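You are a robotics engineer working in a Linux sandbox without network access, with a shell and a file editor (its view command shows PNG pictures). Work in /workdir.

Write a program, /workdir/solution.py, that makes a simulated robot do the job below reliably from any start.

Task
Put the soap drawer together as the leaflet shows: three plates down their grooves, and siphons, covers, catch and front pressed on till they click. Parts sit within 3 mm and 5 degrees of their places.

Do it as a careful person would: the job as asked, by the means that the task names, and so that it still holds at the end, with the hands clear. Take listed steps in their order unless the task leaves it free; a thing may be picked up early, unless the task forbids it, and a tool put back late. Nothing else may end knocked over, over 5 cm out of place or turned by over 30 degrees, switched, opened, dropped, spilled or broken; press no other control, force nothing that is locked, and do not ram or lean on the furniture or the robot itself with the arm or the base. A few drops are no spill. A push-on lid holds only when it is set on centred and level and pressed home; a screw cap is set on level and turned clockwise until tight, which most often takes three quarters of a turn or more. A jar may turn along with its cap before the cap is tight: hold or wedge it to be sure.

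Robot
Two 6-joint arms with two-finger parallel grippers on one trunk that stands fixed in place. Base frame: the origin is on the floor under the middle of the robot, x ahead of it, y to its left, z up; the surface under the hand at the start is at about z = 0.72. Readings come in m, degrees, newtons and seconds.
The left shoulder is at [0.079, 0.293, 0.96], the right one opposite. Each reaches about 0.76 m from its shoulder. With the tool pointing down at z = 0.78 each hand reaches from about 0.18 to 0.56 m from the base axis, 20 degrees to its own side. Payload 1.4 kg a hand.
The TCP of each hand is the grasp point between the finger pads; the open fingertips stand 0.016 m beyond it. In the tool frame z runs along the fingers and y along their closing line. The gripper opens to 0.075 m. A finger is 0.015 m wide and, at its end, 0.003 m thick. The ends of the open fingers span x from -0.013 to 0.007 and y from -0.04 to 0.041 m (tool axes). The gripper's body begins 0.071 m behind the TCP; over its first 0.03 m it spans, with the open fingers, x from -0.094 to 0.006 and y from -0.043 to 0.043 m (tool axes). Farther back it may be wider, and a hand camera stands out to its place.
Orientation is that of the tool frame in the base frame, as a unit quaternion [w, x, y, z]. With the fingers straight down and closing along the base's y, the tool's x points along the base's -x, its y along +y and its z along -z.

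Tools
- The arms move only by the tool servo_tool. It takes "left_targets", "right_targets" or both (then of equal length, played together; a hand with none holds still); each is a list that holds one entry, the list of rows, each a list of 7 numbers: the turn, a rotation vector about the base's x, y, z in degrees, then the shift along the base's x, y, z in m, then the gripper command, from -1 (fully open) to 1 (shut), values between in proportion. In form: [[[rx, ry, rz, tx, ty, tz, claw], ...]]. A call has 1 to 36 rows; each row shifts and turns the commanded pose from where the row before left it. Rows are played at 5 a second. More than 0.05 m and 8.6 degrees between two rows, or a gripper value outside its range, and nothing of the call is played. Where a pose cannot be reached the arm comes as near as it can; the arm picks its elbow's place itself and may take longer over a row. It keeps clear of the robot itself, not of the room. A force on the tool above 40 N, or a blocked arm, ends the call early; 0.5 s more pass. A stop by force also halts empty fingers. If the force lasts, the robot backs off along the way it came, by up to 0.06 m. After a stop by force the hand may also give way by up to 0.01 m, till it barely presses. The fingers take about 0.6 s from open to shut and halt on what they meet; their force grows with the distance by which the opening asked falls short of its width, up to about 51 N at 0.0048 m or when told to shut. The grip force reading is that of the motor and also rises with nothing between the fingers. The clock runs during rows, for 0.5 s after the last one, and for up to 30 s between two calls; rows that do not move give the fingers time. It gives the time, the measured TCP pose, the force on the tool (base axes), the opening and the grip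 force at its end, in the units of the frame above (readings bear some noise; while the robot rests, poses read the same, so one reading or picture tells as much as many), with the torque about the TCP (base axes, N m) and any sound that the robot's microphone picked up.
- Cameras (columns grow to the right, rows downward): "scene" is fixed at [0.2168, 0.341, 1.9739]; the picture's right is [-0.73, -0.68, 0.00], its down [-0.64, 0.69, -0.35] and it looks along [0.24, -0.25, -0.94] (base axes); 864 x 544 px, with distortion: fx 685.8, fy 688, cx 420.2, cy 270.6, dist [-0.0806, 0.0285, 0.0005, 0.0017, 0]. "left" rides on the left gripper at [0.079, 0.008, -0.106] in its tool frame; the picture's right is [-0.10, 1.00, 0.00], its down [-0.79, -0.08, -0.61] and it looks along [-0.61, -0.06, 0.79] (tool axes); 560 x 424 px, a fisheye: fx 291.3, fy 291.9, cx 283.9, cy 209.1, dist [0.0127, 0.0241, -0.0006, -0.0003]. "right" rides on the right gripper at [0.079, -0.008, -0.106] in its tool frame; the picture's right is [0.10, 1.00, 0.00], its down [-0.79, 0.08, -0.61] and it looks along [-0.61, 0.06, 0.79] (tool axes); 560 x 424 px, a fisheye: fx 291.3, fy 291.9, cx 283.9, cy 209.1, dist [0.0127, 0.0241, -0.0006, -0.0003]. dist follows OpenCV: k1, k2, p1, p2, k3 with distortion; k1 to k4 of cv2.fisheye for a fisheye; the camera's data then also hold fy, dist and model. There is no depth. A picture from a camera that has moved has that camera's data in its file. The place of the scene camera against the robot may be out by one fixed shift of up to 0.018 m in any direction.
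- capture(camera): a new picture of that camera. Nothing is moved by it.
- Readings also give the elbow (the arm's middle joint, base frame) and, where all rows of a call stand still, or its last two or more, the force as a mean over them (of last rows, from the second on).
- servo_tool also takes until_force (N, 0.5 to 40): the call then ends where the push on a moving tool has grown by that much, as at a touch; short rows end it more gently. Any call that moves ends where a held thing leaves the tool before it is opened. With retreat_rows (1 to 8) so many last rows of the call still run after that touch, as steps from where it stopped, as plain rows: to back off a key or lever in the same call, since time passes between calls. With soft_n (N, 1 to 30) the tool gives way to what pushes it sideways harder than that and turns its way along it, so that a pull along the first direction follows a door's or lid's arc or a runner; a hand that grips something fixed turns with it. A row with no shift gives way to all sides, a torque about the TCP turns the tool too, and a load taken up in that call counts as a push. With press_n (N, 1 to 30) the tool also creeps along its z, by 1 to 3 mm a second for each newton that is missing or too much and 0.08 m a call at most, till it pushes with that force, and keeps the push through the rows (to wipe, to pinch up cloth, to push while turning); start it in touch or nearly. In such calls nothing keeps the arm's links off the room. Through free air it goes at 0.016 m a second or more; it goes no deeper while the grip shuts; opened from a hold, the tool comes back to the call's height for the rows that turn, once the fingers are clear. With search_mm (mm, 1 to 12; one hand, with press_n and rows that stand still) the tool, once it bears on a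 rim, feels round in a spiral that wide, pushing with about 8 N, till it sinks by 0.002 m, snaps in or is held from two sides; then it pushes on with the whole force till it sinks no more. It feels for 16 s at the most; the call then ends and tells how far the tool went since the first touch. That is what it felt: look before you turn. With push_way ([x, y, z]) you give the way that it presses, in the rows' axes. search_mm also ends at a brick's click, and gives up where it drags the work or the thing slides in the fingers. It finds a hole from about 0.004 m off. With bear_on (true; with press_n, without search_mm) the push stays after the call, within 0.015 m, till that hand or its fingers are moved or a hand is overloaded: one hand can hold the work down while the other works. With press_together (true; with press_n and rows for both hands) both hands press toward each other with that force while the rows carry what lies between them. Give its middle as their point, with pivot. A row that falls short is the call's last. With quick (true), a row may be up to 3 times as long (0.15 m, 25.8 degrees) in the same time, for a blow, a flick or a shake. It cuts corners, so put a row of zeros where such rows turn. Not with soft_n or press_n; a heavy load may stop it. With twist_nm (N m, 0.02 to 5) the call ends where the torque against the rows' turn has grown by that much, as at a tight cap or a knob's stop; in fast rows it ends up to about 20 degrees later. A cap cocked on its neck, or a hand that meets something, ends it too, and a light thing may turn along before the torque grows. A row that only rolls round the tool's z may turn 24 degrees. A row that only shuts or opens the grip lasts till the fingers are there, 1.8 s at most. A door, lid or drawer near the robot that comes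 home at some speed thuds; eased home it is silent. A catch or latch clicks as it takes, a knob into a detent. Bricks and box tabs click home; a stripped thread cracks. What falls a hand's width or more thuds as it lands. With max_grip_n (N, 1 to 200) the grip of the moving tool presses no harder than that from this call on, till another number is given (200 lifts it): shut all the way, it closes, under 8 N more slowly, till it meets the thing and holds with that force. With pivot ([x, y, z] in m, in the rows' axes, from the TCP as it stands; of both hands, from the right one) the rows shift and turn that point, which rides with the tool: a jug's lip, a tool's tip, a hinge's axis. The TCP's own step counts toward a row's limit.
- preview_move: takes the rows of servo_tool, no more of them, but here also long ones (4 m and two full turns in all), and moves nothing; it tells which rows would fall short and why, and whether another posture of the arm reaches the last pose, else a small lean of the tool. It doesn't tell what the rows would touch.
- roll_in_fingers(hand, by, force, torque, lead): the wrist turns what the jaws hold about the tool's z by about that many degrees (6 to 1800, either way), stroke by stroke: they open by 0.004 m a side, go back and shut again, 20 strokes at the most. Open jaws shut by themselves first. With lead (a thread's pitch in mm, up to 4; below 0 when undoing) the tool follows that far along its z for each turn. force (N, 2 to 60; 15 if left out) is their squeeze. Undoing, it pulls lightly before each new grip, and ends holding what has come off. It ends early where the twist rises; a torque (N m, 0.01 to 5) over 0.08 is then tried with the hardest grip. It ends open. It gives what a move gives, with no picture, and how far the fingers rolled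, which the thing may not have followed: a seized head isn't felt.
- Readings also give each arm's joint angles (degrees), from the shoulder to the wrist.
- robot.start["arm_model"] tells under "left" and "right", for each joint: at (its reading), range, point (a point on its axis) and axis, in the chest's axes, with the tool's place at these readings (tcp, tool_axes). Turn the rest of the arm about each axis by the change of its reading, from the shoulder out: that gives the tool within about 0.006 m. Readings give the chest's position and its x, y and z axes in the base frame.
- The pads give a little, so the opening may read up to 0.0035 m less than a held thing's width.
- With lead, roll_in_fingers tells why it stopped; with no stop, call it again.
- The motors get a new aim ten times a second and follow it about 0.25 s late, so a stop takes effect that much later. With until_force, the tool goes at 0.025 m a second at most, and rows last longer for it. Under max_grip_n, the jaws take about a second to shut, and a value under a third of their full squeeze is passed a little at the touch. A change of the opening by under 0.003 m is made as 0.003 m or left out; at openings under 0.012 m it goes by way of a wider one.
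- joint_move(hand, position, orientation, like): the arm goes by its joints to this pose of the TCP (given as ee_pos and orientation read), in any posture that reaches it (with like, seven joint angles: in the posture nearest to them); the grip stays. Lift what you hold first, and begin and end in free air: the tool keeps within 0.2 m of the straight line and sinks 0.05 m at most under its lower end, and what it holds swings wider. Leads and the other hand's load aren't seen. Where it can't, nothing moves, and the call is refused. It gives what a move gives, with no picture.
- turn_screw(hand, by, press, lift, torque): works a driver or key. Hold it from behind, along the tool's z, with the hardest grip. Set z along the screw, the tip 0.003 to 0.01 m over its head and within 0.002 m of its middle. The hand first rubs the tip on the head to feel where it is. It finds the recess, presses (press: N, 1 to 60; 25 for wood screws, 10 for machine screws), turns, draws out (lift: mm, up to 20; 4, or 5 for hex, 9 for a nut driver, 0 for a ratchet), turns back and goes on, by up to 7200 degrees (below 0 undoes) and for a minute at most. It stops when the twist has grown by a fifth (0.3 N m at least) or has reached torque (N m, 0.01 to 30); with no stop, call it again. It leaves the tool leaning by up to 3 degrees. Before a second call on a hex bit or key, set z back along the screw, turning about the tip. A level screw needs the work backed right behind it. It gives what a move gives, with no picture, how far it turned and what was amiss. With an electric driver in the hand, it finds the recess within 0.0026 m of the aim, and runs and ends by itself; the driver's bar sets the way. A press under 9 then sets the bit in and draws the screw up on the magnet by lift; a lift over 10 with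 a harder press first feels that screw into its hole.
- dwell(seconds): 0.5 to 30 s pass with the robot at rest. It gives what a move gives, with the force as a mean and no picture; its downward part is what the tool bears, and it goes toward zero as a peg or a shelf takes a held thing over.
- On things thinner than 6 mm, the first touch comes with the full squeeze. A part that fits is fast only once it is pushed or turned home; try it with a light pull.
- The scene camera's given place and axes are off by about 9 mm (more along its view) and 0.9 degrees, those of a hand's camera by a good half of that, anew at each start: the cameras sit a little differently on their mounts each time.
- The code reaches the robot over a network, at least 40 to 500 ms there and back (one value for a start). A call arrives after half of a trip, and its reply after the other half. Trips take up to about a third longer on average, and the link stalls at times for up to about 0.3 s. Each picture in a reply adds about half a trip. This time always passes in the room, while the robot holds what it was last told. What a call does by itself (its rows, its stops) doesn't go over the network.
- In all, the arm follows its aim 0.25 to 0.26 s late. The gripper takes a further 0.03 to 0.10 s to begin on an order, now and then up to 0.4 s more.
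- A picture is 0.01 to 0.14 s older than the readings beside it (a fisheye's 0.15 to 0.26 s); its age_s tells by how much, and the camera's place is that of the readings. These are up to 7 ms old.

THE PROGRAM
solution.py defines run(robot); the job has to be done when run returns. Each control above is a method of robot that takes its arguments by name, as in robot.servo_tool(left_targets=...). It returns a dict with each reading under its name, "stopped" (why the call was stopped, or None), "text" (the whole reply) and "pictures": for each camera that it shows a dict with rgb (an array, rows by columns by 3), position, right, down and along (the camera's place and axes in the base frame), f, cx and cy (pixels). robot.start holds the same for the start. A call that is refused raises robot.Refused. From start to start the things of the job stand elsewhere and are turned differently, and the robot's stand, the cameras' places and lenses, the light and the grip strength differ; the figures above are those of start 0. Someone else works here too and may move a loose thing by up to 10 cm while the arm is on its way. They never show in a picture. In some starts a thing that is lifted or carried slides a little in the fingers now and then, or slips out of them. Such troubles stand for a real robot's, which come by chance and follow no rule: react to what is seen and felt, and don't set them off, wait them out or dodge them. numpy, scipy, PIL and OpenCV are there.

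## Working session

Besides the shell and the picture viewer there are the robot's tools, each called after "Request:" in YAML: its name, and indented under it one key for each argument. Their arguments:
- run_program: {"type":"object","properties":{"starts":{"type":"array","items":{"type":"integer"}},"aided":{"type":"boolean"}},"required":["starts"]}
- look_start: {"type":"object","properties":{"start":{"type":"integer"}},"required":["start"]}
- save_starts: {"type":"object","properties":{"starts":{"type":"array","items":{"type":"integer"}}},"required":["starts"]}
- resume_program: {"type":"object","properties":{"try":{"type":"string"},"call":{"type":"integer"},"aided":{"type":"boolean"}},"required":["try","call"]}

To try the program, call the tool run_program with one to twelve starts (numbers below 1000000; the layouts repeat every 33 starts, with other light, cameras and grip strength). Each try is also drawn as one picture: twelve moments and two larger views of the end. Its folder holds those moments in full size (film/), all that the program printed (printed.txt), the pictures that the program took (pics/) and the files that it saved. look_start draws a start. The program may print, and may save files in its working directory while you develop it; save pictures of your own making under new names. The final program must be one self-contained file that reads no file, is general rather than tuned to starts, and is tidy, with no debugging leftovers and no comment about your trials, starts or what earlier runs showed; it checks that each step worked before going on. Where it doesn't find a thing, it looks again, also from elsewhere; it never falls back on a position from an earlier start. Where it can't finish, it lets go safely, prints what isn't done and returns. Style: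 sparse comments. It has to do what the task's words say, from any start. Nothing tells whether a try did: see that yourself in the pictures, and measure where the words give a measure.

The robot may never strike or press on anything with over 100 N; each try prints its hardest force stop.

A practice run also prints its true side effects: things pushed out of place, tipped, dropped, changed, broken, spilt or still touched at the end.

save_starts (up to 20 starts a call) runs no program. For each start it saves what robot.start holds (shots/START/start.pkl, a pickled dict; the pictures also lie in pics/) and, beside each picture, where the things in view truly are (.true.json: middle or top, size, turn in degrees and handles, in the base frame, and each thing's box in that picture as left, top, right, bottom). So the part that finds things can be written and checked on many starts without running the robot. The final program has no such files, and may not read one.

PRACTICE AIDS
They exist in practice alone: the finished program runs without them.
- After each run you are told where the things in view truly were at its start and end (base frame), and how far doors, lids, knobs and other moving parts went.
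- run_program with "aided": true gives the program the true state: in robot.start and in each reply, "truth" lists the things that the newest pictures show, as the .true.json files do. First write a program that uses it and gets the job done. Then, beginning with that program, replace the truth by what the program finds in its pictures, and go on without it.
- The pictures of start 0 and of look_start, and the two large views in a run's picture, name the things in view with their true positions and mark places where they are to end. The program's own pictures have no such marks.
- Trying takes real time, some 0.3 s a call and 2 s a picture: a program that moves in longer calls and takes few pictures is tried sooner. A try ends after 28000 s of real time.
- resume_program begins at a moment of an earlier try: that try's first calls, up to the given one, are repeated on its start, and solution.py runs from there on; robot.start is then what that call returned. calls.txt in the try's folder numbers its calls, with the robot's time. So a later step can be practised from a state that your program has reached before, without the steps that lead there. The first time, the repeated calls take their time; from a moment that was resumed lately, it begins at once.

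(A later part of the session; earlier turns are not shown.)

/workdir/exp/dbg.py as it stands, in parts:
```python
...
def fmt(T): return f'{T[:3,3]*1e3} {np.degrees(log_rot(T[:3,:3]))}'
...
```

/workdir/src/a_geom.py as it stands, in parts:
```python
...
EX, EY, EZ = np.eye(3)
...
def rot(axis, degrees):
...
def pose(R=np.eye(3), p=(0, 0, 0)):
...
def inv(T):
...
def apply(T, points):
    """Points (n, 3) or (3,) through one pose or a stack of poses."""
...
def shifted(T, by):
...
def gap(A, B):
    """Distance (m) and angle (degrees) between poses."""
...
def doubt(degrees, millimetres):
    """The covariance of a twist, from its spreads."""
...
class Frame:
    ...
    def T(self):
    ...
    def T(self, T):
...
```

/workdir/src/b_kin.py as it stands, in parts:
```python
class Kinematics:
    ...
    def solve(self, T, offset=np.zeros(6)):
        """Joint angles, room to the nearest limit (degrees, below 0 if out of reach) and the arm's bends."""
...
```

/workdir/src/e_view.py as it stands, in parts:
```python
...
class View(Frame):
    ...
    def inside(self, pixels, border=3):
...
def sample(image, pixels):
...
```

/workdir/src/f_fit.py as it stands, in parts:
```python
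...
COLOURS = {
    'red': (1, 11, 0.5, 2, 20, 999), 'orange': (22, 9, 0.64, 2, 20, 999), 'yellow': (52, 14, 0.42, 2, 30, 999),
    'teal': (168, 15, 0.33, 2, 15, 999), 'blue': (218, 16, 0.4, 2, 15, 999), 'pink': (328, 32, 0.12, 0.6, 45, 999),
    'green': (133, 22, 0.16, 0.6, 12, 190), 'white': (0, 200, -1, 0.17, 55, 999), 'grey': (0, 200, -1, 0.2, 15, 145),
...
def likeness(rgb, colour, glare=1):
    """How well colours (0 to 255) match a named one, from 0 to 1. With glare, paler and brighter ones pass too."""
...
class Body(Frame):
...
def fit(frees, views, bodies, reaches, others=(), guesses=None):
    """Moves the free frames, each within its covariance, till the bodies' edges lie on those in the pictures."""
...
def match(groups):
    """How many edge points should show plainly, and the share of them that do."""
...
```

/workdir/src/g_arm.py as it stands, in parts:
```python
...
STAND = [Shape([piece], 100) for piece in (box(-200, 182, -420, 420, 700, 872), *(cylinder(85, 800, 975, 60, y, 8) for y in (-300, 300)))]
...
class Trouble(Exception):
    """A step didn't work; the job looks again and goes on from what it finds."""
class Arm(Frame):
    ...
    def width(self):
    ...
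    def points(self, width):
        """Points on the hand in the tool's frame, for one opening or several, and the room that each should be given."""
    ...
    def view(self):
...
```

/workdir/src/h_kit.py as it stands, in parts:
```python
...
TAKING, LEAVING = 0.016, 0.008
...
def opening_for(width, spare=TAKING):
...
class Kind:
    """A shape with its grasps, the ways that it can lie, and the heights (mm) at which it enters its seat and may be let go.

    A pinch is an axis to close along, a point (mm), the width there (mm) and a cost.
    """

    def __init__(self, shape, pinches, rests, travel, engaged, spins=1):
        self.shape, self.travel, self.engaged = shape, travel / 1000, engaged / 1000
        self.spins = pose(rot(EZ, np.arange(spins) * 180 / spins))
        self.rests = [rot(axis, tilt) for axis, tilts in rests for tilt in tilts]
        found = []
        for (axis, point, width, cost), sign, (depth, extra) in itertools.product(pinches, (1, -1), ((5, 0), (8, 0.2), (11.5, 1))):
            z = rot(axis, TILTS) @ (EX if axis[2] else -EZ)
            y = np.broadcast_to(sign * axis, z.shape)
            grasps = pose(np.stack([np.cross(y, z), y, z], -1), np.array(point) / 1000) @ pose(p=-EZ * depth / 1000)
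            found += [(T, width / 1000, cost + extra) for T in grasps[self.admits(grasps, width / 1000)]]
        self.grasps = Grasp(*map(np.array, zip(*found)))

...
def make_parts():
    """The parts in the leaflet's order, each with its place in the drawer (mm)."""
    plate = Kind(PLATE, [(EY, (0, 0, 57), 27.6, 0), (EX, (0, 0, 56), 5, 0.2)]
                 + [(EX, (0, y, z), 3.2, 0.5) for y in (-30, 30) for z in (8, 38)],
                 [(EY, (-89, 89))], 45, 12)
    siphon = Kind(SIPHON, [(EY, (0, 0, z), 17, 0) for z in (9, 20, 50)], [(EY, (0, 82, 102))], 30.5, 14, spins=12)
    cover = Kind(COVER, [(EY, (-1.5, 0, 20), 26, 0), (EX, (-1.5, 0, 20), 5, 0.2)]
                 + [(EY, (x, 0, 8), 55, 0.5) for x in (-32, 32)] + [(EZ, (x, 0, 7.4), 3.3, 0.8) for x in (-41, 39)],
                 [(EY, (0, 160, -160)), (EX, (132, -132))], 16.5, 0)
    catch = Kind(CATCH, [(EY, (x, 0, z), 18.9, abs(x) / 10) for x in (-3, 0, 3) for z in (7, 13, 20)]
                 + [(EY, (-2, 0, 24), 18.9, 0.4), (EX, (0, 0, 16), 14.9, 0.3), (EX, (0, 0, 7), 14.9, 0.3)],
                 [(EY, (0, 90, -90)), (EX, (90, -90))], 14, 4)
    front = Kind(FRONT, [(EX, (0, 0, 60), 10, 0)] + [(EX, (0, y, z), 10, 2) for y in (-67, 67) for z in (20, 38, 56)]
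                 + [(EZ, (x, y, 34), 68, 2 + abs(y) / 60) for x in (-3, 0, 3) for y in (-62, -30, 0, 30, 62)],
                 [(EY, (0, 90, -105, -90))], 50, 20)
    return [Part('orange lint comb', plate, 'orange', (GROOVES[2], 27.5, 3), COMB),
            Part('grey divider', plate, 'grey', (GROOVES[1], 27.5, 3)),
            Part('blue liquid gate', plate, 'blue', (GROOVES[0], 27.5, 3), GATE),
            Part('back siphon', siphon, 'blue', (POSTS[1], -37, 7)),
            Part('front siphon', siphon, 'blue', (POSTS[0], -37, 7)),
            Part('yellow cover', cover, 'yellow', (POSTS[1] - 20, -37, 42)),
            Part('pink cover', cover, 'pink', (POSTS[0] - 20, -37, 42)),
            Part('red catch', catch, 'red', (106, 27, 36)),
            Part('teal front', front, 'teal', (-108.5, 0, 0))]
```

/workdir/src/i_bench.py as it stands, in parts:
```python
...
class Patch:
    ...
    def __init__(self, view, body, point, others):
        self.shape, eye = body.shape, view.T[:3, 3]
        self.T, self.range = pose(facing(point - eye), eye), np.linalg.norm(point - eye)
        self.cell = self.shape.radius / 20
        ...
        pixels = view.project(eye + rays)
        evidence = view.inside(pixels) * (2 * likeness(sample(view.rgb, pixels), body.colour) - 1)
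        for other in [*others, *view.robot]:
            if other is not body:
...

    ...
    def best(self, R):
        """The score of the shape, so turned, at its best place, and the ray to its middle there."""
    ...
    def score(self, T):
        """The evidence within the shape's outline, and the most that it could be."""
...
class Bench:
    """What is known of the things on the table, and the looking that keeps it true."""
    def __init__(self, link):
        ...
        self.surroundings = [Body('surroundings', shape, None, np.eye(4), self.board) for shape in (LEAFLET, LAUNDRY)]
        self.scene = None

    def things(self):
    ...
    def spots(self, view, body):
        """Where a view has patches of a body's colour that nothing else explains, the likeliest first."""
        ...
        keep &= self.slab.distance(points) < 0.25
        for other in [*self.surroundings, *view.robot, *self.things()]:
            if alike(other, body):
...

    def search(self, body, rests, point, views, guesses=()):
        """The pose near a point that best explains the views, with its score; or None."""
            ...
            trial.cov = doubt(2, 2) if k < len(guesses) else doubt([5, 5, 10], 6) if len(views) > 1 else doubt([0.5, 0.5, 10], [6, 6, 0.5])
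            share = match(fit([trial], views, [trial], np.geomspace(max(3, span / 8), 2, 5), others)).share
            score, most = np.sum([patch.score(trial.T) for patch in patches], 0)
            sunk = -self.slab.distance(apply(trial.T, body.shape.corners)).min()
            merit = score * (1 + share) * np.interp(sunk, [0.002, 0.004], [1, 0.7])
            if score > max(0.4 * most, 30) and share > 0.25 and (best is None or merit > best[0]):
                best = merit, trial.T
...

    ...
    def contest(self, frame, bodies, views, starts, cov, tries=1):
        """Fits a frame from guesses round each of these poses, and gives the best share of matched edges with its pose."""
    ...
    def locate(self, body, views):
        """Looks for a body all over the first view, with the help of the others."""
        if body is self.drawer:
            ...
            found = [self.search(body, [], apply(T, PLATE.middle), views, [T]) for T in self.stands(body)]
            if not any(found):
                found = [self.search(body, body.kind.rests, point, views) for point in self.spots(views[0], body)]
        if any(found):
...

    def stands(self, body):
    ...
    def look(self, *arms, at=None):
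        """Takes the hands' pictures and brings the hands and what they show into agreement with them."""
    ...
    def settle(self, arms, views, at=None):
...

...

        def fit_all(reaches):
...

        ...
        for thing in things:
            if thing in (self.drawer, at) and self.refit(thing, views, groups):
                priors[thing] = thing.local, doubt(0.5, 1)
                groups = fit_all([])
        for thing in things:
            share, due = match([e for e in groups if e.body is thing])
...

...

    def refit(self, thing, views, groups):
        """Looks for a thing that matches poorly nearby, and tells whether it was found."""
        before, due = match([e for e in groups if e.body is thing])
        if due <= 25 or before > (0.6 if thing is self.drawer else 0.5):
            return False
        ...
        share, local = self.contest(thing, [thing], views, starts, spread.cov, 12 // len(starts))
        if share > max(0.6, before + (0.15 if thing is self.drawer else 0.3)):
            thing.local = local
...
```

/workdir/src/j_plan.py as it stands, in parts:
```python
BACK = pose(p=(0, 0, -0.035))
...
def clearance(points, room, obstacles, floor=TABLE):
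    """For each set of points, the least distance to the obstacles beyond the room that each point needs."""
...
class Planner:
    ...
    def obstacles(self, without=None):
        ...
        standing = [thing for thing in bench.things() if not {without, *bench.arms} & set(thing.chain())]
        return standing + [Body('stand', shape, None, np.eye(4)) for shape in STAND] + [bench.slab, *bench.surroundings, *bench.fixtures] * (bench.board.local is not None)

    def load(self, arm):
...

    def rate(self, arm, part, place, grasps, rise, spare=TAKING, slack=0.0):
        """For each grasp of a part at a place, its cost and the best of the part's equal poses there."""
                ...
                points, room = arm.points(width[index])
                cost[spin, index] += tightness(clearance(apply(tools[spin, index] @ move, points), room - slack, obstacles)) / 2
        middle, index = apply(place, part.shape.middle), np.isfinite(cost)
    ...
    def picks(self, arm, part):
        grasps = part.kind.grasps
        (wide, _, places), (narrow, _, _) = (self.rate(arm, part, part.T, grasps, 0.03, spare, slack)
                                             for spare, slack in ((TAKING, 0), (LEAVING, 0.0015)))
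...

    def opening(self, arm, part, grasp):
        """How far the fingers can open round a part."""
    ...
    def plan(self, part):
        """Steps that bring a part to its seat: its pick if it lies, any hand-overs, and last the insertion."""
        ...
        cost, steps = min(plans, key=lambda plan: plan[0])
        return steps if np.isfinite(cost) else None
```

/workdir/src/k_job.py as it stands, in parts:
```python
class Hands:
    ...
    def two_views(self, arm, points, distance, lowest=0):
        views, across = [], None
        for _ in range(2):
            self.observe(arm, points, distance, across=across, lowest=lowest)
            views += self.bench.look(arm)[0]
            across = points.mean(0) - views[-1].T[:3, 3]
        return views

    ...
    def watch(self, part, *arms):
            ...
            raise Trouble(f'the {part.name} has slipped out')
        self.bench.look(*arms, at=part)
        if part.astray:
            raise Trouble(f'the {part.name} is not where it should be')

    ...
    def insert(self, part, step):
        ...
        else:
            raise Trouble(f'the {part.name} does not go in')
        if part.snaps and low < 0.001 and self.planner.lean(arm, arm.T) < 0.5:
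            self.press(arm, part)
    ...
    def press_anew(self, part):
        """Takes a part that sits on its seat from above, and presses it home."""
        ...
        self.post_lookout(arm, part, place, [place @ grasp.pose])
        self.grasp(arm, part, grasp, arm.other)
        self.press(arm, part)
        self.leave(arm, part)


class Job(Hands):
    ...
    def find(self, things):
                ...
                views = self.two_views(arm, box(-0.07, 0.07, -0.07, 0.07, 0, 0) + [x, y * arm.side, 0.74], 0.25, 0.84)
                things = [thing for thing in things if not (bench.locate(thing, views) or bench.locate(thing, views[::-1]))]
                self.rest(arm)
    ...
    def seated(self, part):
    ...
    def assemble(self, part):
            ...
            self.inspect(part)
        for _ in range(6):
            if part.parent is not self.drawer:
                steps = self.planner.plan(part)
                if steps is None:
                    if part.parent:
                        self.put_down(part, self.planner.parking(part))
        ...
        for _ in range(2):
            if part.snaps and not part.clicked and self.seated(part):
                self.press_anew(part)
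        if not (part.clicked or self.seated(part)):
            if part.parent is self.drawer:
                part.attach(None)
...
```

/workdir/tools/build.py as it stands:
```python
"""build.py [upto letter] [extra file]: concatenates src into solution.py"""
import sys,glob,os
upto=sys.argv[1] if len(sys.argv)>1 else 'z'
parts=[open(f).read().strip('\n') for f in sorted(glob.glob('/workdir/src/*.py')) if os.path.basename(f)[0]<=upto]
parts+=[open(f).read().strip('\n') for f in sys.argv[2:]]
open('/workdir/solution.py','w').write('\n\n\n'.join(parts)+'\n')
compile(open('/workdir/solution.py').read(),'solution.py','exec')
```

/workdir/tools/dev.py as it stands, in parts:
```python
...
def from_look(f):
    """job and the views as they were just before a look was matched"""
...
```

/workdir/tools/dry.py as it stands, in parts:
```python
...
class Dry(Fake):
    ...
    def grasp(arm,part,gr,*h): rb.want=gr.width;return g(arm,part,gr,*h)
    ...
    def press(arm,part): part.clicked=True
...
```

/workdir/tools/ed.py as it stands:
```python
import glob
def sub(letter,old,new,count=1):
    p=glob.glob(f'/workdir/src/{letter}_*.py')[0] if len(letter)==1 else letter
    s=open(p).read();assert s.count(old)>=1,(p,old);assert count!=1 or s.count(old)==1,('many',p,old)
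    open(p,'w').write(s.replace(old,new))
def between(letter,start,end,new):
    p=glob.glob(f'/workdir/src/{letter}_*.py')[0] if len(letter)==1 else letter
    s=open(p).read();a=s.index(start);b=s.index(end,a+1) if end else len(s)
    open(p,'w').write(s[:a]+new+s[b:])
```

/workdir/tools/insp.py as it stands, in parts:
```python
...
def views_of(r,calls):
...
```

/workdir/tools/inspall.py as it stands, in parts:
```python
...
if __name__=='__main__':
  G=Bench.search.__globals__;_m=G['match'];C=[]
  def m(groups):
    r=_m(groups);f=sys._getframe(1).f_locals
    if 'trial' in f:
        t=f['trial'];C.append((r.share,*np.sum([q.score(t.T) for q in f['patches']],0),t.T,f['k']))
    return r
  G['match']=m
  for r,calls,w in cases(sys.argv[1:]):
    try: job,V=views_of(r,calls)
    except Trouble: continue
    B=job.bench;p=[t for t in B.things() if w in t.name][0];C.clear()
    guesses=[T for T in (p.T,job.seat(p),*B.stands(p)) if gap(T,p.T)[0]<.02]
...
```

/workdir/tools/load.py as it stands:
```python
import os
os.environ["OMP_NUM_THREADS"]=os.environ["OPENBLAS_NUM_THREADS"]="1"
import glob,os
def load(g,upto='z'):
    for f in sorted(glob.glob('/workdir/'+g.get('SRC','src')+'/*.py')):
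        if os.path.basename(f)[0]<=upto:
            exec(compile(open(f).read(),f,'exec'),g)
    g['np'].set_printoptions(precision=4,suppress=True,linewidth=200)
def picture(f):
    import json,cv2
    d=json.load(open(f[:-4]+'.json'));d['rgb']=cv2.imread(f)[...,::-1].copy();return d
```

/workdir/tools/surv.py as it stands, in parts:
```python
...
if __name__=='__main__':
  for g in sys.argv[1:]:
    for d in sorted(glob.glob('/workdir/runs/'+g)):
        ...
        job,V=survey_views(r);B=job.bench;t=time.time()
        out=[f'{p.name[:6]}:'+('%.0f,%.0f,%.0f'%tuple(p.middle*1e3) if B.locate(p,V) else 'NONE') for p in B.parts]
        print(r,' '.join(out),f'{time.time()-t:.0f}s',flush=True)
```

```bash
cd /workdir/tools && cat > /tmp/e1.py <<'EOF'
from ed import *
sub('f',"'yellow': (52, 14, 0.42, 2, 30, 999)","'yellow': (55, 17, 0.42, 2, 30, 999)")
sub('f',"'pink': (328, 32, 0.12, 0.6, 45, 999)","'pink': (316, 44, 0.09, 0.6, 45, 999)")
sub('i','''        evidence = view.inside(pixels) * (2 * likeness(sample(view.rgb, pixels), body.colour) - 1)
''','''        evidence = view.inside(pixels) * (sum(likeness(sample(view.rgb, pixels), body.colour, glare) for glare in (1, 1.5)) - 1)
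''')
sub('i','''        for other in [*self.surroundings, *view.robot, *self.things()]:''','''        for other in [*self.surroundings, *self.stand, *view.robot, *self.things()]:''')
sub('i','''        self.scene = None
''','''        self.stand = [Body('stand', shape, None, np.eye(4)) for shape in STAND]
        self.scene = None
''')
sub('j','''standing + [Body('stand', shape, None, np.eye(4)) for shape in STAND] + [''','''standing + bench.stand + [''')
sub('i','''            share = match(fit([trial], views, [trial], np.geomspace(max(3, span / 8), 2, 5), others)).share
''','''            share, due = match(fit([trial], views, [trial], np.geomspace(max(3, span / 8), 2, 5), others))
''')
sub('i','''            merit = score * (1 + share) * np.interp(sunk, [0.002, 0.004], [1, 0.7])
            if score > max(0.4 * most, 30) and share > 0.25 and (best is None or merit > best[0]):''','''            merit = max(score, most / 2) * (1 + share) ** 2 * np.interp(sunk, [0.003, 0.005], [1, 0.7])
            if (score > max(0.4 * most, 30) and share > 0.3 or share > 0.6 and due > 100) and (best is None or merit > best[0]):''')
sub('i','''            if not any(found):
                found = [self.search(body, body.kind.rests, point, views) for point in self.spots(views[0], body)]''','''            for view in views:
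                if not any(found):
                    found = [self.search(body, body.kind.rests, point, views) for point in self.spots(view, body)]''')
sub('i','''"""Looks for a body all over the first view, with the help of the others."""''','''"""Looks for a body all over these views."""''')
sub('k','''if not (bench.locate(thing, views) or bench.locate(thing, views[::-1]))]''','''if not bench.locate(thing, views)]''')
sub('i','stands(','rack_places(',0);sub('k','stands(','rack_places(',0);sub('/workdir/tools/insp.py','stands(','rack_places(',0);sub('/workdir/tools/inspall.py','stands(','rack_places(',0)
sub('/workdir/tools/surv.py','''  for g in sys.argv[1:]:''','''  G=Bench.search.__globals__;_m=G['match'];C=[]
  def m(groups):
    r=_m(groups);f=sys._getframe(1).f_locals
    if 'trial' in f:
        t=f['trial'];C.append((r.share,*np.sum([q.score(t.T) for q in f['patches']],0),t.T))
    return r
  G['match']=m
  def one(B,p,V):
    C.clear();ok=B.locate(p,V);c=[c for c in C if ok and (c[3]==p.T).all()] or sorted(C,key=lambda c:-c[0]) or [(0,0,1)]
    return ('%.0f,%.0f,%.0f'%tuple(apply(inv(B.board.T),p.middle)*1e3) if ok else 'NONE')+'(%.0f %.0f)'%(c[0][0]*100,100*c[0][1]/c[0][2])
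  for g in sys.argv[1:]:''')
sub('/workdir/tools/surv.py',"""f'{p.name[:6]}:'+('%.0f,%.0f,%.0f'%tuple(p.middle*1e3) if B.locate(p,V) else 'NONE')""","""f'{p.name[:2]}:'+one(B,p,V[:1] if os.environ.get('SCENE') else V)""")
EOF
PYTHONPATH=. python3 /tmp/e1.py; export OMP_NUM_THREADS=1; (python3 surv.py '013_start[129]' '014_start[04]' > /tmp/d1.txt 2>&1 & python3 surv.py '014_start[56]' '014_start??' > /tmp/d2.txt 2>&1; wait; cat /tmp/d1.txt /tmp/d2.txt )
```

```text
013_start1 or:-15,-204,32(83 85) gr:-73,-262,32(82 79) bl:-73,-150,32(87 88) ba:60,142,13(92 99) fr:-28,377,5(93 84) ye:-102,223,13(81 87) pi:-102,135,14(75 96) re:-119,302,9(88 63) te:-135,-205,34(94 86) 9s
013_start2 or:-14,-205,33(83 90) gr:-72,-262,32(66 84) bl:-72,-150,32(88 92) ba:89,158,13(90 99) fr:-214,274,7(98 85) ye:-102,223,13(83 86) pi:-102,136,14(74 93) re:-109,292,17(95 79) te:-135,-205,34(88 84) 9s
013_start9 or:-14,-204,33(86 95) gr:-73,-261,33(79 85) bl:-72,-150,32(92 95) ba:60,-136,13(87 98) fr:-183,301,5(96 87) ye:-102,223,13(79 99) pi:-102,135,13(70 97) re:-112,310,8(95 89) te:-135,-205,35(95 87) 9s
014_start0 or:-15,-205,32(82 87) gr:-72,-262,32(73 84) bl:-72,-150,32(86 92) ba:70,99,13(88 95) fr:-60,310,13(93 85) ye:-102,223,13(77 83) pi:-102,136,13(70 94) re:-108,312,8(93 72) te:-130,-185,11(93 92) 9s
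014_start4 or:-14,-205,32(80 96) gr:-72,-262,32(72 77) bl:-72,-150,32(91 96) ba:52,-125,12(88 100) fr:-80,340,7(90 85) ye:-102,223,12(74 96) pi:-102,136,13(73 95) re:-127,304,8(92 85) te:-135,-205,34(93 85) 9s
014_start5 or:-15,-204,33(77 83) gr:-72,-261,32(72 81) bl:-72,-150,32(83 90) ba:70,165,13(82 98) fr:-211,236,7(95 84) ye:-102,223,13(84 82) pi:-102,135,14(75 91) re:-109,292,17(91 75) te:-135,-205,34(91 83) 9s
014_start6 or:-15,-204,33(81 88) gr:-72,-262,32(60 76) bl:-72,-150,32(91 90) ba:53,202,13(88 98) fr:-49,402,4(94 83) ye:-102,223,13(84 99) pi:-102,136,13(72 96) re:-109,292,16(92 84) te:-135,-205,35(79 37) 9s
014_start10 or:-15,-204,33(84 89) gr:-72,-262,32(76 92) bl:-72,-150,32(90 93) ba:49,212,12(88 99) fr:-196,314,6(89 75) ye:-102,223,13(75 77) pi:-102,135,13(71 94) re:-109,291,17(92 71) te:-159,-222,9(88 90) 9s
014_start13 or:-15,-205,33(87 93) gr:-73,-261,32(72 92) bl:-72,-150,32(93 95) ba:75,129,12(90 99) fr:-115,370,4(91 74) ye:-102,223,13(82 100) pi:-102,135,13(71 97) re:-109,292,16(94 87) te:-135,-205,35(97 86) 9s
014_start14 or:-14,-205,32(73 93) gr:-72,-262,32(65 81) bl:-72,-150,32(89 92) ba:66,153,12(89 97) fr:-121,360,7(94 84) ye:-102,223,12(76 97) pi:-102,135,13(70 95) re:-112,280,8(96 89) te:-152,-202,11(68 58) 11s
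014_start24 or:-14,-205,33(82 88) gr:-73,-261,32(71 86) bl:-73,-150,33(88 94) ba:58,210,13(87 99) fr:-191,375,5(96 87) ye:-102,223,14(80 99) pi:-102,135,14(70 97) re:-109,292,16(96 85) te:-138,-220,15(87 93) 9s
```

```bash
cd /workdir/tools && export OMP_NUM_THREADS=1 SCENE=1; (python3 surv.py '013_start[129]' '014_start[04]' > /tmp/d1.txt 2>&1 & python3 surv.py '014_start[56]' '014_start??' > /tmp/d2.txt 2>&1; wait; cat /tmp/d1.txt /tmp/d2.txt ); cat > t1.py <<'EOF'
from insp import *
job,V=views_of('014_start13',[197,200]);B=job.bench;p=job.parts[3];P=job.planner
p.local=B.search(p,p.kind.rests,p.middle,V,[p.T])[1];print(p.middle,p.T[:3,2],fmt(job.arms[0].base),job.arms[0].error[:6])
arm=job.arms[0];g=p.kind.grasps;places=p.T@p.kind.spins;tools=places[:,None]@g.pose
room=np.min([arm.solve(T)[1] for T in (tools,shifted(tools,EZ*.03),tools@BACK)],0)
sp,ix=np.nonzero(room>-12);res=[]
pts,rm=arm.points(opening_for(g.width[ix],LEAVING))
X=apply(tools[sp,ix],pts)
ob=P.obstacles(p);cl=np.array([clearance(X,rm,[o]) for o in ob])
for k in np.argsort(-cl.min(0))[:25]: print('room %.1f clear %.1f'%(room[sp[k],ix[k]],cl[:,k].min()*1e3),ob[cl[:,k].argmin()].name,'tilt %.0f'%np.degrees(np.arccos(-tools[sp[k],ix[k],2,2])),(g.pose[ix[k],:3,3]*1e3).round(),tools[sp[k],ix[k],:3,1].round(2),arm.solve(tools[sp[k],ix[k]])[0].round())
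print(P.picks(arm,p)[0].min())
EOF
python3 t1.py
```

```text
013_start1 or:-14,-204,32(85 69) gr:NONE(77 28) bl:-72,-149,32(85 52) ba:60,142,12(95 100) fr:-28,377,4(88 89) ye:-102,223,13(99 100) pi:-102,134,13(97 100) re:-118,303,7(98 91) te:-134,-205,34(94 94) 2s
013_start2 or:-14,-204,32(91 90) gr:-72,-261,32(69 65) bl:-72,-149,32(82 71) ba:89,158,12(95 100) fr:-213,274,6(98 84) ye:-102,223,13(97 100) pi:-102,135,13(89 98) re:-109,292,16(98 84) te:-135,-205,34(80 83) 2s
013_start9 or:-14,-204,32(93 97) gr:-72,-261,32(81 88) bl:-72,-149,32(88 98) ba:60,-135,12(84 99) fr:-183,301,6(88 91) ye:-101,223,13(86 92) pi:-102,135,12(78 98) re:-112,310,7(89 92) te:-135,-204,34(97 91) 2s
014_start0 or:-14,-204,32(89 72) gr:-72,-261,32(69 56) bl:-72,-149,32(63 69) ba:69,99,12(96 100) fr:-60,311,12(95 95) ye:-102,223,13(84 99) pi:-102,135,13(79 98) re:-108,312,7(98 93) te:-131,-185,11(89 91) 2s
014_start4 or:-14,-204,32(95 93) gr:-72,-261,32(88 90) bl:-72,-149,32(88 100) ba:52,-125,12(97 99) fr:-82,335,12(92 78) ye:-102,224,12(73 99) pi:-102,137,12(69 94) re:-127,305,7(99 84) te:-134,-204,34(97 91) 2s
014_start5 or:-14,-204,32(83 47) gr:NONE(84 18) bl:-72,-149,32(70 43) ba:70,165,14(95 100) fr:-211,236,4(97 85) ye:-103,223,13(98 99) pi:-102,135,13(89 85) re:-109,292,16(87 78) te:-135,-205,34(89 90) 2s
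014_start6 or:-14,-204,32(83 74) gr:-72,-262,32(59 51) bl:-73,-150,32(84 65) ba:52,202,14(85 100) fr:-49,402,4(93 86) ye:-102,223,13(87 99) pi:-104,135,13(82 93) re:-109,292,16(95 71) te:-135,-205,34(91 78) 2s
014_start10 or:-14,-204,32(94 80) gr:-72,-261,32(83 100) bl:-72,-149,32(84 99) ba:48,211,12(86 99) fr:-196,314,6(90 80) ye:-102,223,13(84 96) pi:-101,137,12(69 87) re:-109,293,16(86 57) te:-160,-221,11(77 83) 2s
014_start13 or:-14,-204,32(93 91) gr:-72,-261,32(80 99) bl:-72,-149,32(91 100) ba:74,128,14(86 100) fr:-115,370,4(93 84) ye:-102,223,12(82 100) pi:-102,135,12(77 98) re:-109,292,16(93 80) te:-134,-204,34(98 89) 2s
014_start14 or:-14,-205,32(72 99) gr:-72,-262,32(66 53) bl:-72,-150,32(82 66) ba:66,152,12(89 99) fr:-120,361,6(98 87) ye:-107,221,18(74 96) pi:-102,135,12(65 95) re:-112,280,7(93 96) te:-151,-202,11(98 95) 2s
014_start24 or:-14,-204,32(90 85) gr:-72,-261,32(65 72) bl:-72,-149,32(79 80) ba:58,210,12(83 100) fr:-191,374,4(92 87) ye:-102,223,13(83 100) pi:-102,135,13(78 99) re:-109,292,16(97 83) te:-138,-221,14(89 94) 2s
[0.7044 0.0802 0.7401] [ 0.7496 -0.6475  0.1372] [-3.8  1.6 -1. ] [0. 0. 0.] [-0.5972 -0.3385  0.5122 -1.1194 -1.1857  2.2006]
room -11.0 clear -3.2 yellow cover tilt 45 [-9.  0. 13.] [0.65 0.76 0.  ] [ 15.  91.  14.  33.  72. -19.]
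room 3.7 clear -3.6 board tilt 41 [-10.   0.   3.] [0.6  0.75 0.26] [ 20.  84.  27.  28.  89. -24.]
room 10.0 clear -4.7 yellow cover tilt 45 [-9.  0.  2.] [0.65 0.76 0.  ] [ 15.  82.  33.  23.  72. -19.]
room 13.2 clear -5.1 board tilt 48 [-10.   0.  14.] [0.51 0.7  0.5 ] [ 24.  82.  36.  16. 104. -29.]
room 22.1 clear -5.7 yellow cover tilt 48 [-9.  0. 13.] [0.6  0.75 0.26] [ 19.  77.  44.  11.  86. -24.]
room -2.3 clear -6.3 board tilt 41 [-7.  0.  5.] [0.6  0.75 0.26] [ 20.  87.  22.  31.  89. -24.]
room 23.2 clear -6.6 board tilt 48 [-10.   0.   3.] [0.51 0.7  0.5 ] [ 24.  78.  45.  11. 104. -29.]
room 21.5 clear -7.1 board tilt 58 [-10.   0.  14.] [0.39 0.6  0.7 ] [ 28.  82.  44.   1. 118. -37.]
room 6.8 clear -7.1 yellow cover tilt 45 [-6.  0.  4.] [0.65 0.76 0.  ] [ 15.  84.  29.  24.  72. -19.]
room 29.6 clear -7.2 yellow cover tilt 48 [-9.  0.  2.] [0.6  0.75 0.26] [ 19.  74.  52.   7.  86. -25.]
room 10.0 clear -7.4 board tilt 48 [-7.  0. 16.] [0.51 0.7  0.5 ] [ 24.  84.  32.  18. 104. -29.]
room 19.8 clear -8.1 yellow cover tilt 48 [-6.  0. 15.] [0.6  0.75 0.26] [ 19.  79.  42.  12.  86. -24.]
room 1.9 clear -8.3 board tilt 54 [-11.   0.   5.] [0.39 0.6  0.7 ] [ 28.  90.  24.  20. 123. -33.]
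room -9.1 clear -8.5 board tilt 41 [-4.  0.  7.] [0.6  0.75 0.26] [ 20.  91.  14.  35.  89. -24.]
room 21.0 clear -8.9 board tilt 48 [-7.  0.  5.] [0.51 0.7  0.5 ] [ 24.  79.  43.  12. 104. -29.]
room 19.1 clear -9.0 board tilt 58 [-7.  0. 16.] [0.39 0.6  0.7 ] [ 27.  84.  41.   2. 118. -37.]
room 3.3 clear -9.3 yellow cover tilt 45 [-4.  0.  6.] [0.65 0.76 0.  ] [ 15.  86.  26.  26.  72. -19.]
room 5.7 clear -9.4 board tilt 66 [-11.   0.   5.] [0.23 0.45 0.86] [ 31.  94.  28.   3. 136. -43.]
room 27.8 clear -9.6 yellow cover tilt 48 [-6.  0.  4.] [0.6  0.75 0.26] [ 19.  75.  50.   7.  86. -25.]
room 32.6 clear -9.8 yellow cover tilt 53 [-9.  0. 13.] [0.51 0.7  0.5 ] [ 23.  75.  55.  -3. 100. -31.]
room -8.1 clear -10.4 board tilt 54 [-7.  0.  6.] [0.39 0.6  0.7 ] [ 28.  95.  14.  25. 122. -33.]
room 36.6 clear -10.6 yellow cover tilt 62 [-9.  0. 13.] [0.39 0.6  0.7 ] [ 26.  77.  59. -16. 112. -40.]
room 34.9 clear -10.6 yellow cover tilt 62 [-6.  0. 15.] [0.39 0.6  0.7 ] [ 26.  78.  57. -15. 112. -40.]
room 38.7 clear -10.7 yellow cover tilt 53 [-9.  0.  2.] [0.51 0.7  0.5 ] [ 23.  72.  61.  -6.  99. -31.]
room 1.1 clear -10.8 board tilt 66 [-7.  0.  6.] [0.23 0.45 0.86] [ 31.  96.  23.   6. 135. -43.]
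inf
```

```bash
cd /workdir && python3 - <<'EOF'
# what did "someone" move so far, and where to?
import pickle,glob,numpy as np
for d in sorted(glob.glob('runs/01[1-4]_*')):
    last={}
    for f in sorted(glob.glob(d+'/ov/*.pkl')):
        D=pickle.load(open(f,'rb'))
        held=[n for n,(l,c,p) in D['things'].items() if p]
        for t in D['state'].get('truth',[]):
            n=t['name'];c=np.array(t.get('centre',[0,0,0]))
            if 'siphon' in n:
                ks=[k for k in last if 'siphon' in k];near=[k for k in ks if np.linalg.norm(last[k]-c)<.012]
                if near: continue
                if len(ks)>=2 and c[2]<.745 and not any('siphon' in h and D['things'][h][2]!='drawer' for h in held): print(d,D['n'],n,c,'others',[last[k] for k in ks])
                if c[2]<.76: last[n+str(len(ks))]=c
                continue
            mine=any(h.split()[-1] in n and (h.split()[0] in n or h=='drawer') for h in held)
            if n in last and np.linalg.norm(last[n]-c)>.012 and not mine and ('drawer' not in n or 'front' in n or np.linalg.norm(last[n]-c)<.12): print(d,D['n'],n,last[n],c,t.get('yaw'))
            last[n]=c
EOF
```

```text
runs/011_start0 69 white soap drawer [0.283 0.006 0.768] [0.283 0.014 0.745] -4.0
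runs/011_start0 552 red stop catch [0.472 0.362 0.735] [0.45  0.34  0.735] -72.0
runs/011_start3 68 white soap drawer [ 0.285 -0.003  0.767] [0.285 0.003 0.745] -3.0
runs/011_start3 626 white soap drawer [0.281 0.004 0.745] [0.268 0.022 0.745] -2.0
runs/013_start1 66 white soap drawer [ 0.313 -0.006  0.766] [0.315 0.001 0.745] 3.0
runs/013_start1 768 white soap drawer [ 0.535 -0.053  0.771] [ 0.538 -0.053  0.753] -91.0
runs/013_start10 70 white soap drawer [0.297 0.002 0.768] [0.301 0.012 0.745] -6.0
runs/013_start10 267 blue siphon cap [-0.176  0.182  0.012] others [array([0.628, 0.262, 0.74 ]), array([0.384, 0.364, 0.734])]
runs/013_start10 277 white soap drawer [0.302 0.014 0.745] [0.281 0.05  0.745] -6.0
runs/013_start10 280 white soap drawer [0.281 0.05  0.745] [0.275 0.063 0.745] -5.0
runs/013_start10 303 white soap drawer [0.267 0.059 0.745] [0.248 0.023 0.745] -6.0
runs/013_start10 339 white soap drawer [0.248 0.023 0.745] [0.229 0.039 0.745] -3.0
runs/013_start10 342 white soap drawer [0.229 0.039 0.745] [0.22  0.021 0.745] -9.0
runs/013_start10 362 white soap drawer [0.22  0.021 0.745] [0.192 0.04  0.745] -5.0
runs/013_start2 66 white soap drawer [ 0.316 -0.004  0.768] [0.315 0.001 0.745] 2.0
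runs/013_start2 458 yellow well cover [0.477 0.273 0.74 ] [0.518 0.277 0.74 ] -89.0
runs/013_start2 749 white soap drawer [0.532 0.046 0.773] [0.538 0.047 0.753] -90.0
runs/013_start4 64 white soap drawer [ 0.313 -0.003  0.767] [0.315 0.003 0.745] 3.0
runs/013_start5 67 white soap drawer [ 0.313 -0.003  0.768] [0.314 0.005 0.745] 2.0
runs/013_start5 402 blue liquid gate [ 0.287 -0.041  0.755] [ 0.293 -0.065  0.755] 3.0
runs/013_start5 402 white soap drawer [0.313 0.    0.745] [ 0.318 -0.023  0.745] 3.0
runs/013_start5 407 blue liquid gate [ 0.293 -0.065  0.755] [ 0.312 -0.056  0.755] 2.0
runs/013_start5 407 white soap drawer [ 0.318 -0.023  0.745] [ 0.338 -0.014  0.745] 2.0
runs/013_start5 440 blue liquid gate [ 0.312 -0.056  0.755] [ 0.313 -0.038  0.755] 3.0
runs/013_start5 440 white soap drawer [ 0.338 -0.014  0.745] [0.338 0.004 0.745] 3.0
runs/013_start6 70 white soap drawer [0.312 0.001 0.766] [0.314 0.008 0.745] 3.0
runs/013_start6 282 blue siphon cap [0.488 0.11  0.74 ] others [array([0.632, 0.253, 0.74 ]), array([0.531, 0.453, 0.732])]
runs/013_start9 66 white soap drawer [0.336 0.005 0.768] [0.336 0.01  0.745] -4.0
runs/013_start9 797 white soap drawer [ 0.585 -0.05   0.773] [ 0.585 -0.052  0.753] -90.0
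runs/014_start0 64 white soap drawer [0.3   0.002 0.767] [0.301 0.01  0.745] -5.0
runs/014_start0 673 white soap drawer [0.538 0.05  0.772] [0.541 0.049 0.753] -90.0
runs/014_start10 71 white soap drawer [0.296 0.003 0.768] [0.299 0.011 0.745] -6.0
runs/014_start10 507 pink well cover [0.477 0.185 0.74 ] [0.487 0.238 0.74 ] -84.0
runs/014_start10 1923 white soap drawer [0.534 0.05  0.769] [0.541 0.049 0.753] -90.0
runs/014_start13 60 white soap drawer [0.337 0.003 0.766] [0.339 0.01  0.745] -3.0
runs/014_start14 63 white soap drawer [0.323 0.07  0.766] [0.324 0.078 0.745] -4.0
runs/014_start14 758 white soap drawer [0.535 0.049 0.771] [0.542 0.049 0.753] -90.0
runs/014_start24 61 white soap drawer [0.335 0.003 0.768] [0.336 0.01  0.745] -2.0
runs/014_start24 649 white soap drawer [ 0.582 -0.051  0.773] [ 0.592 -0.051  0.753] -90.0
runs/014_start4 67 white soap drawer [0.304 0.001 0.768] [0.305 0.007 0.745] -5.0
runs/014_start5 72 white soap drawer [ 0.314 -0.003  0.769] [0.313 0.003 0.745] 3.0
runs/014_start5 592 white soap drawer [0.534 0.047 0.77 ] [0.542 0.049 0.753] -90.0
runs/014_start6 64 white soap drawer [0.313 0.    0.766] [0.313 0.006 0.745] 3.0
runs/014_start6 756 white soap drawer [0.535 0.045 0.773] [0.54  0.048 0.753] -90.0
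```

```bash
cd /workdir/tools && cat > /tmp/e1.py <<'EOF'
from ed import *
sub('h','''    A pinch is an axis to close along, a point (mm), the width there (mm) and a cost.
''','''    A pinch is an axis to close along, a point (mm), the width there (mm) and a cost.
    A twin is an axis and its height (mm), a half turn about which leaves the shape looking much the same.
''')
sub('h','''travel, engaged, spins=1):''','''travel, engaged, spins=1, twins=()):''')
sub('h','''        self.rests = [''','''        self.twins = [pose(rot(axis, 180), 2 * EZ * height / 1000) for axis, height in twins]
        self.rests = [''')
sub('h','''30.5, 14, spins=12)''','''30.5, 14, 12, [(EY, 28.5), (EY, 34.2)])''')
sub('h','''16.5, 0)''','''16.5, 0, twins=[(EZ, 0)])''')
sub('i','''            if thing in (self.drawer, at) and self.refit(thing, views, groups):
                priors[thing] = thing.local, doubt(0.5, 1)
                groups = fit_all([])
''','''            for remedy in (self.refit, self.reverse) * (thing in (self.drawer, at)):
                if remedy(thing, views, match([e for e in groups if e.body is thing])):
                    priors[thing] = thing.local, doubt(0.5, 1)
                    groups = fit_all([])
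''')
sub('i','''    def refit(self, thing, views, groups):
        """Looks for a thing that matches poorly nearby, and tells whether it was found."""
        before, due = match([e for e in groups if e.body is thing])
        if due <= 25 or before > (''','''    def reverse(self, part, views, before):
        """Turns a part's pose round if it matches better that way, and tells whether it does."""
        if before.due < 80 or before.share > 0.75 or part.clicked or not part.kind.twins:
            return False
        share, turned = self.contest(part, [part], views, part.local @ part.kind.twins, doubt(2, 2))
        if share > max(0.6, 0.08 + self.contest(part, [part], views, [part.local, *(turned @ part.kind.twins)], doubt(2, 2))[0]):
            part.local = turned
        return part.local is turned

    def refit(self, thing, views, before):
        """Looks for a thing that matches poorly nearby, and tells whether it was found."""
        if before.due <= 25 or before.share > (''')
sub('i','''max(0.6, before + (''','''max(0.6, before.share + (''')
sub('k','''        self.bench.look(*arms, at=part)
        if part.astray:
''','''        expected = part.T
        self.bench.look(*arms, at=part)
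        if part.astray or gap(part.T, expected)[1] > 90:
''')
sub('k','''        else:
            raise Trouble(f'the {part.name} does not go in')''','''        else:
            part.grip_cost += 2
            raise Trouble(f'the {part.name} does not go in')''')
sub('j','''grasps, rise, spare=TAKING, slack=0.0):''','''grasps, rise, spare=TAKING, slack=0.0, care=1.0):''')
sub('j','''points), room - slack, obstacles)) / 2''','''points), care * (room - slack), obstacles)) / 2''')
between('j','''        (wide, _, places), (narrow''','''    def opening(''','''        costs, _, places = zip(*(self.rate(arm, part, part.T, grasps, 0.03, *margins)
                                 for margins in ((TAKING,), (LEAVING, 0.0015), (LEAVING, 0.0025, 0.25))))
        cost = np.min([cost + 5 * k for k, cost in enumerate(costs)], 0)
        return cost.min(0) + grasps.cost, places[0][cost.argmin(0)]

''')
EOF
PYTHONPATH=. python3 /tmp/e1.py; export OMP_NUM_THREADS=1; python3 t1.py | tail -1; cat > t2.py <<'EOF'
from dev import *
_r=Bench.reverse;_c=Bench.contest;S=[]
def c(s,*a): r=_c(s,*a);S.append(r[0]);return r
Bench.contest=c
def rev(s,p,v,b):
    S.clear();r=_r(s,p,v,b)
    if S: out.append(f'{n}:{p.name[0]}{S[0]-S[1]:+.2f}'+('!' if r else ''))
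    return r
Bench.reverse=rev
for r in sys.argv[1:]:
    out=[];r,*lim=r.split(':')
    for f in sorted(glob.glob(f'/workdir/runs/{r}/ov/*.pkl')):
        n=int(f[-8:-4])
        if lim and not int(lim[0])<=n<=int(lim[1]): continue
        at=pickle.load(open(f,'rb')).get('at')
        if not at or not ('siphon' in at or 'cover' in at): continue
        job,arms,V=from_look(f);job.bench.settle(arms,V,[p for p in job.parts if p.name==at][0])
    print(r,' '.join(out),flush=True)
EOF
(python3 t2.py 014_start4:200:420 014_start10:430:622 > /tmp/d1.txt 2>&1 & python3 t2.py 014_start5 014_start6 > /tmp/d2.txt 2>&1; wait; cat /tmp/d1.txt /tmp/d2.txt )
```

```text
14.809024647869308
014_start4 228:b-0.12 232:b-0.15 236:b-0.18 343:f+0.23! 346:f+0.26! 349:f+0.26! 353:f+0.21! 357:f+0.25! 362:f+0.23! 366:f+0.26! 370:f+0.27! 374:f+0.26! 378:f+0.26! 384:f+0.22! 390:f+0.19! 394:f+0.19! 398:f+0.18! 402:f+0.18! 406:f+0.18! 410:f+0.19! 414:f+0.17! 418:f+0.22!
014_start10 447:y-0.09 450:y-0.08 485:y-0.13 493:y-0.10 514:p+0.14! 517:p+0.17! 520:p+0.19! 523:p+0.19! 527:p+0.16! 532:p+0.14! 536:p+0.15! 540:p+0.15! 544:p+0.13! 548:p+0.08! 561:p+0.04 567:p+0.07 571:p+0.07 575:p+0.13! 590:p+0.16! 596:p+0.09! 600:p+0.11! 604:p+0.12! 608:p+0.11! 622:p+0.11!
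014_start5 242:b-0.19 299:f-0.10 303:f-0.01 390:y-0.11 394:y-0.11 398:y-0.10 402:y-0.15 406:y-0.14 413:y-0.13
014_start6 429:f-0.29 533:y-0.10
```

```bash
cd /workdir/tools && cat > /tmp/e1.py <<'EOF'
from ed import *
sub('k','''        for _ in range(2):
            if part.snaps and not part.clicked and self.seated(part):
                self.press_anew(part)
        if not (part.clicked or self.seated(part)):
''','''        if part.snaps and not part.clicked and self.seated(part):
            self.press_anew(part)
        if not (part.clicked if part.snaps else self.seated(part)):
''')
sub('k','''        self.grasp(arm, part, grasp, arm.other)
        self.press(arm, part)
''','''        self.grasp(arm, part, grasp, arm.other)
        self.press(arm, part)
        if not part.clicked:
            raise Trouble(f'the {part.name} does not click')
''')
EOF
PYTHONPATH=. python3 /tmp/e1.py; export OMP_NUM_THREADS=1; (python3 dry.py 1 2 7 8 10 11 12 13 14 15 > /tmp/d1.txt 2>&1 & python3 dry.py 16 19 22 24 26 27 28 29 30 31 > /tmp/d2.txt 2>&1; wait; cat /tmp/d1.txt /tmp/d2.txt | sed 's/com:.*gat:[^ ]* [^ ]*//; s/|.*pics//'); cd ..; python3 tools/build.py z exp/dbg.py
```

```text
1 dra:r58/23  sip:l17/30 l17/52 sip:l17/30 r17/71 r17/15 cov:l5/8 l5/8 cov:l5/8 l5/8 cat:l19/45 r19/56 r19/8 fro:r10/8 r10/8 dra:r58/23  24s
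2 dra:r58/23  sip:l17/36 l17/60 sip:l17/3 r17/58 r17/15 cov:l5/8 l5/8 cov:l5/8 l5/8 cat:l15/0 l15/0 fro:r10/0 r10/0 dra:r58/30  20s
7 dra:r58/38  sip:l17/32 l17/53 sip:l17/3 r17/53 r17/15 cov:l5/8 l5/8 cov:l5/8 l5/8 cat:l15/0 l15/0 fro:r10/8 r10/8 dra:r58/38  20s
8 dra:r58/23  sip:l17/32 l17/53 sip:l17/30 r17/71 r17/15 cov:l5/8 l5/8 cov:l5/8 l5/8 cat:l19/23 r19/78 r19/15 fro:r10/0 r10/0 dra:r58/30  23s
10 dra:r58/23  sip:l17/30 r17/69 r17/15 sip:l17/3 r17/65 r17/8 cov:l5/8 l5/8 cov:l5/8 l5/8 cat:l15/0 l15/0 fro:l68/30 r10/58 r10/0 dra:r58/30  24s
11 dra:r58/38  sip:r17/38 l17/52 l17/15 sip:l17/4 r17/67 r17/8 cov:l5/8 l5/8 cov:l5/8 l5/8 cat:l15/23 r19/71 r19/23 fro:r68/17 l10/66 l10/8 dra:r58/38  25s
12 dra:r58/23  sip:l17/47 l17/60 sip:l17/30 r17/74 r17/15 cov:l5/8 l5/8 cov:l5/8 l5/8 cat:l19/23 r19/42 r19/8 fro:l68/21 r10/32 r10/8 dra:r58/30  26s
13 dra:r58/23  TROUBLE no way was found to bring the back siphon to its place assemble  6s
14 dra:r58/30  sip:l17/38 r17/63 r17/15 sip:l17/12 r17/70 r17/15 cov:l5/8 l5/8 cov:l5/8 l5/8 cat:l19/45 r19/64 r19/15 fro:l68/21 r10/54 r10/8 dra:r58/30  27s
15 dra:r58/23  sip:l17/32 l17/53 sip:l17/8 r17/71 r17/15 cov:l5/8 l5/8 cov:l5/8 l5/8 cat:l19/23 r19/34 r19/8 fro:l68/21 r10/52 r10/15 dra:r58/30  25s
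16 dra:r58/38  sip:l17/29 l17/52 sip:l17/12 r17/59 r17/15 cov:l5/8 l5/8 cov:l5/8 l5/8 cat:l15/0 l15/0 fro:r10/8 r10/8 dra:r58/38  20s
19 dra:r58/23  sip:r17/44 r17/38 sip:l17/10 r17/48 r17/15 cov:l5/8 l5/8 cov:l5/8 l5/8 cat:l15/0 l15/0 fro:r10/0 r10/0 dra:r58/30  20s
22 dra:r58/23  sip:l17/30 l17/53 sip:l17/10 r17/49 r17/15 cov:l5/8 l5/8 cov:l5/8 l5/8 cat:l19/0 TROUBLE no way was found to bring the red catch to its place assemble  18s
24 dra:r58/23  sip:l17/52 l17/30 sip:l17/0 r17/71 r17/23 cov:l5/8 l5/8 cov:l5/30 l5/30 cat:l15/8 l15/8 fro:r68/38 l10/63 l10/15 dra:r58/23  21s
26 dra:r58/38  sip:l17/30 l17/53 sip:l17/10 r17/70 r17/15 cov:l5/8 l5/8 cov:l5/8 l5/8 cat:l19/8 l19/8 fro:l68/21 r10/62 r10/8 dra:r58/38  24s
27 dra:r58/23  sip:l17/36 l17/60 sip:l17/3 r17/77 r17/15 cov:l5/8 l5/8 cov:l5/8 l5/8 cat:l15/0 l15/0 fro:r10/0 r10/0 dra:r58/30  20s
28 dra:r58/38  sip:l17/38 r17/50 r17/15 sip:l17/10 r17/50 r17/15 cov:l5/8 l5/8 cov:l5/8 l5/8 cat:l15/0 l15/0 fro:r10/8 r10/8 dra:r58/38  22s
29 dra:r58/38  sip:l17/30 r17/50 r17/15 sip:l17/52 l17/30 cov:l5/8 l5/8 cov:l5/8 l5/8 cat:l19/30 r19/68 r19/8 fro:r10/8 r10/8 dra:r58/38  23s
30 dra:r58/23  sip:l17/36 l17/60 sip:l17/19 r17/77 r17/15 cov:l5/8 l5/8 cov:l5/8 l5/8 cat:l19/22 r19/72 r19/23 fro:r10/0 r10/0 dra:r58/30  22s
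31 dra:r58/23  sip:r17/38 l17/34 l17/15 sip:l17/20 l17/68 cov:l5/8 l5/8 cov:l5/8 l5/8 cat:l15/0 l15/0 fro:r68/17 l10/52 l10/8 dra:r58/23  21s
```

```bash
cd /workdir/tools && cat > /tmp/e1.py <<'EOF'
from ed import *
sub('k','''        for _ in range(6):
            if part.parent is not self.drawer:
                steps = self.planner.plan(part)
                if steps is None:
''','''        steps = []
        for _ in range(6):
            if part.parent is not self.drawer:
                steps = self.planner.plan(part) or steps[1:]
                if not steps:
''')
sub('j','''return steps if np.isfinite(cost) else None''','''return steps if np.isfinite(cost) else []''')
EOF
PYTHONPATH=. python3 /tmp/e1.py; OMP_NUM_THREADS=1 python3 dry.py 22 | cut -c 60-; cd ..; python3 tools/build.py z exp/dbg.py
```

```text
28/8 sip:l17/30 l17/53 sip:l17/10 r17/49 r17/15 cov:l5/8 l5/8 cov:l5/8 l5/8 cat:l19/0 r19/70 r19/0 fro:r10/0 r10/0 dra:r58/30 | 1907 rows 204 calls 181 pics 21s
```

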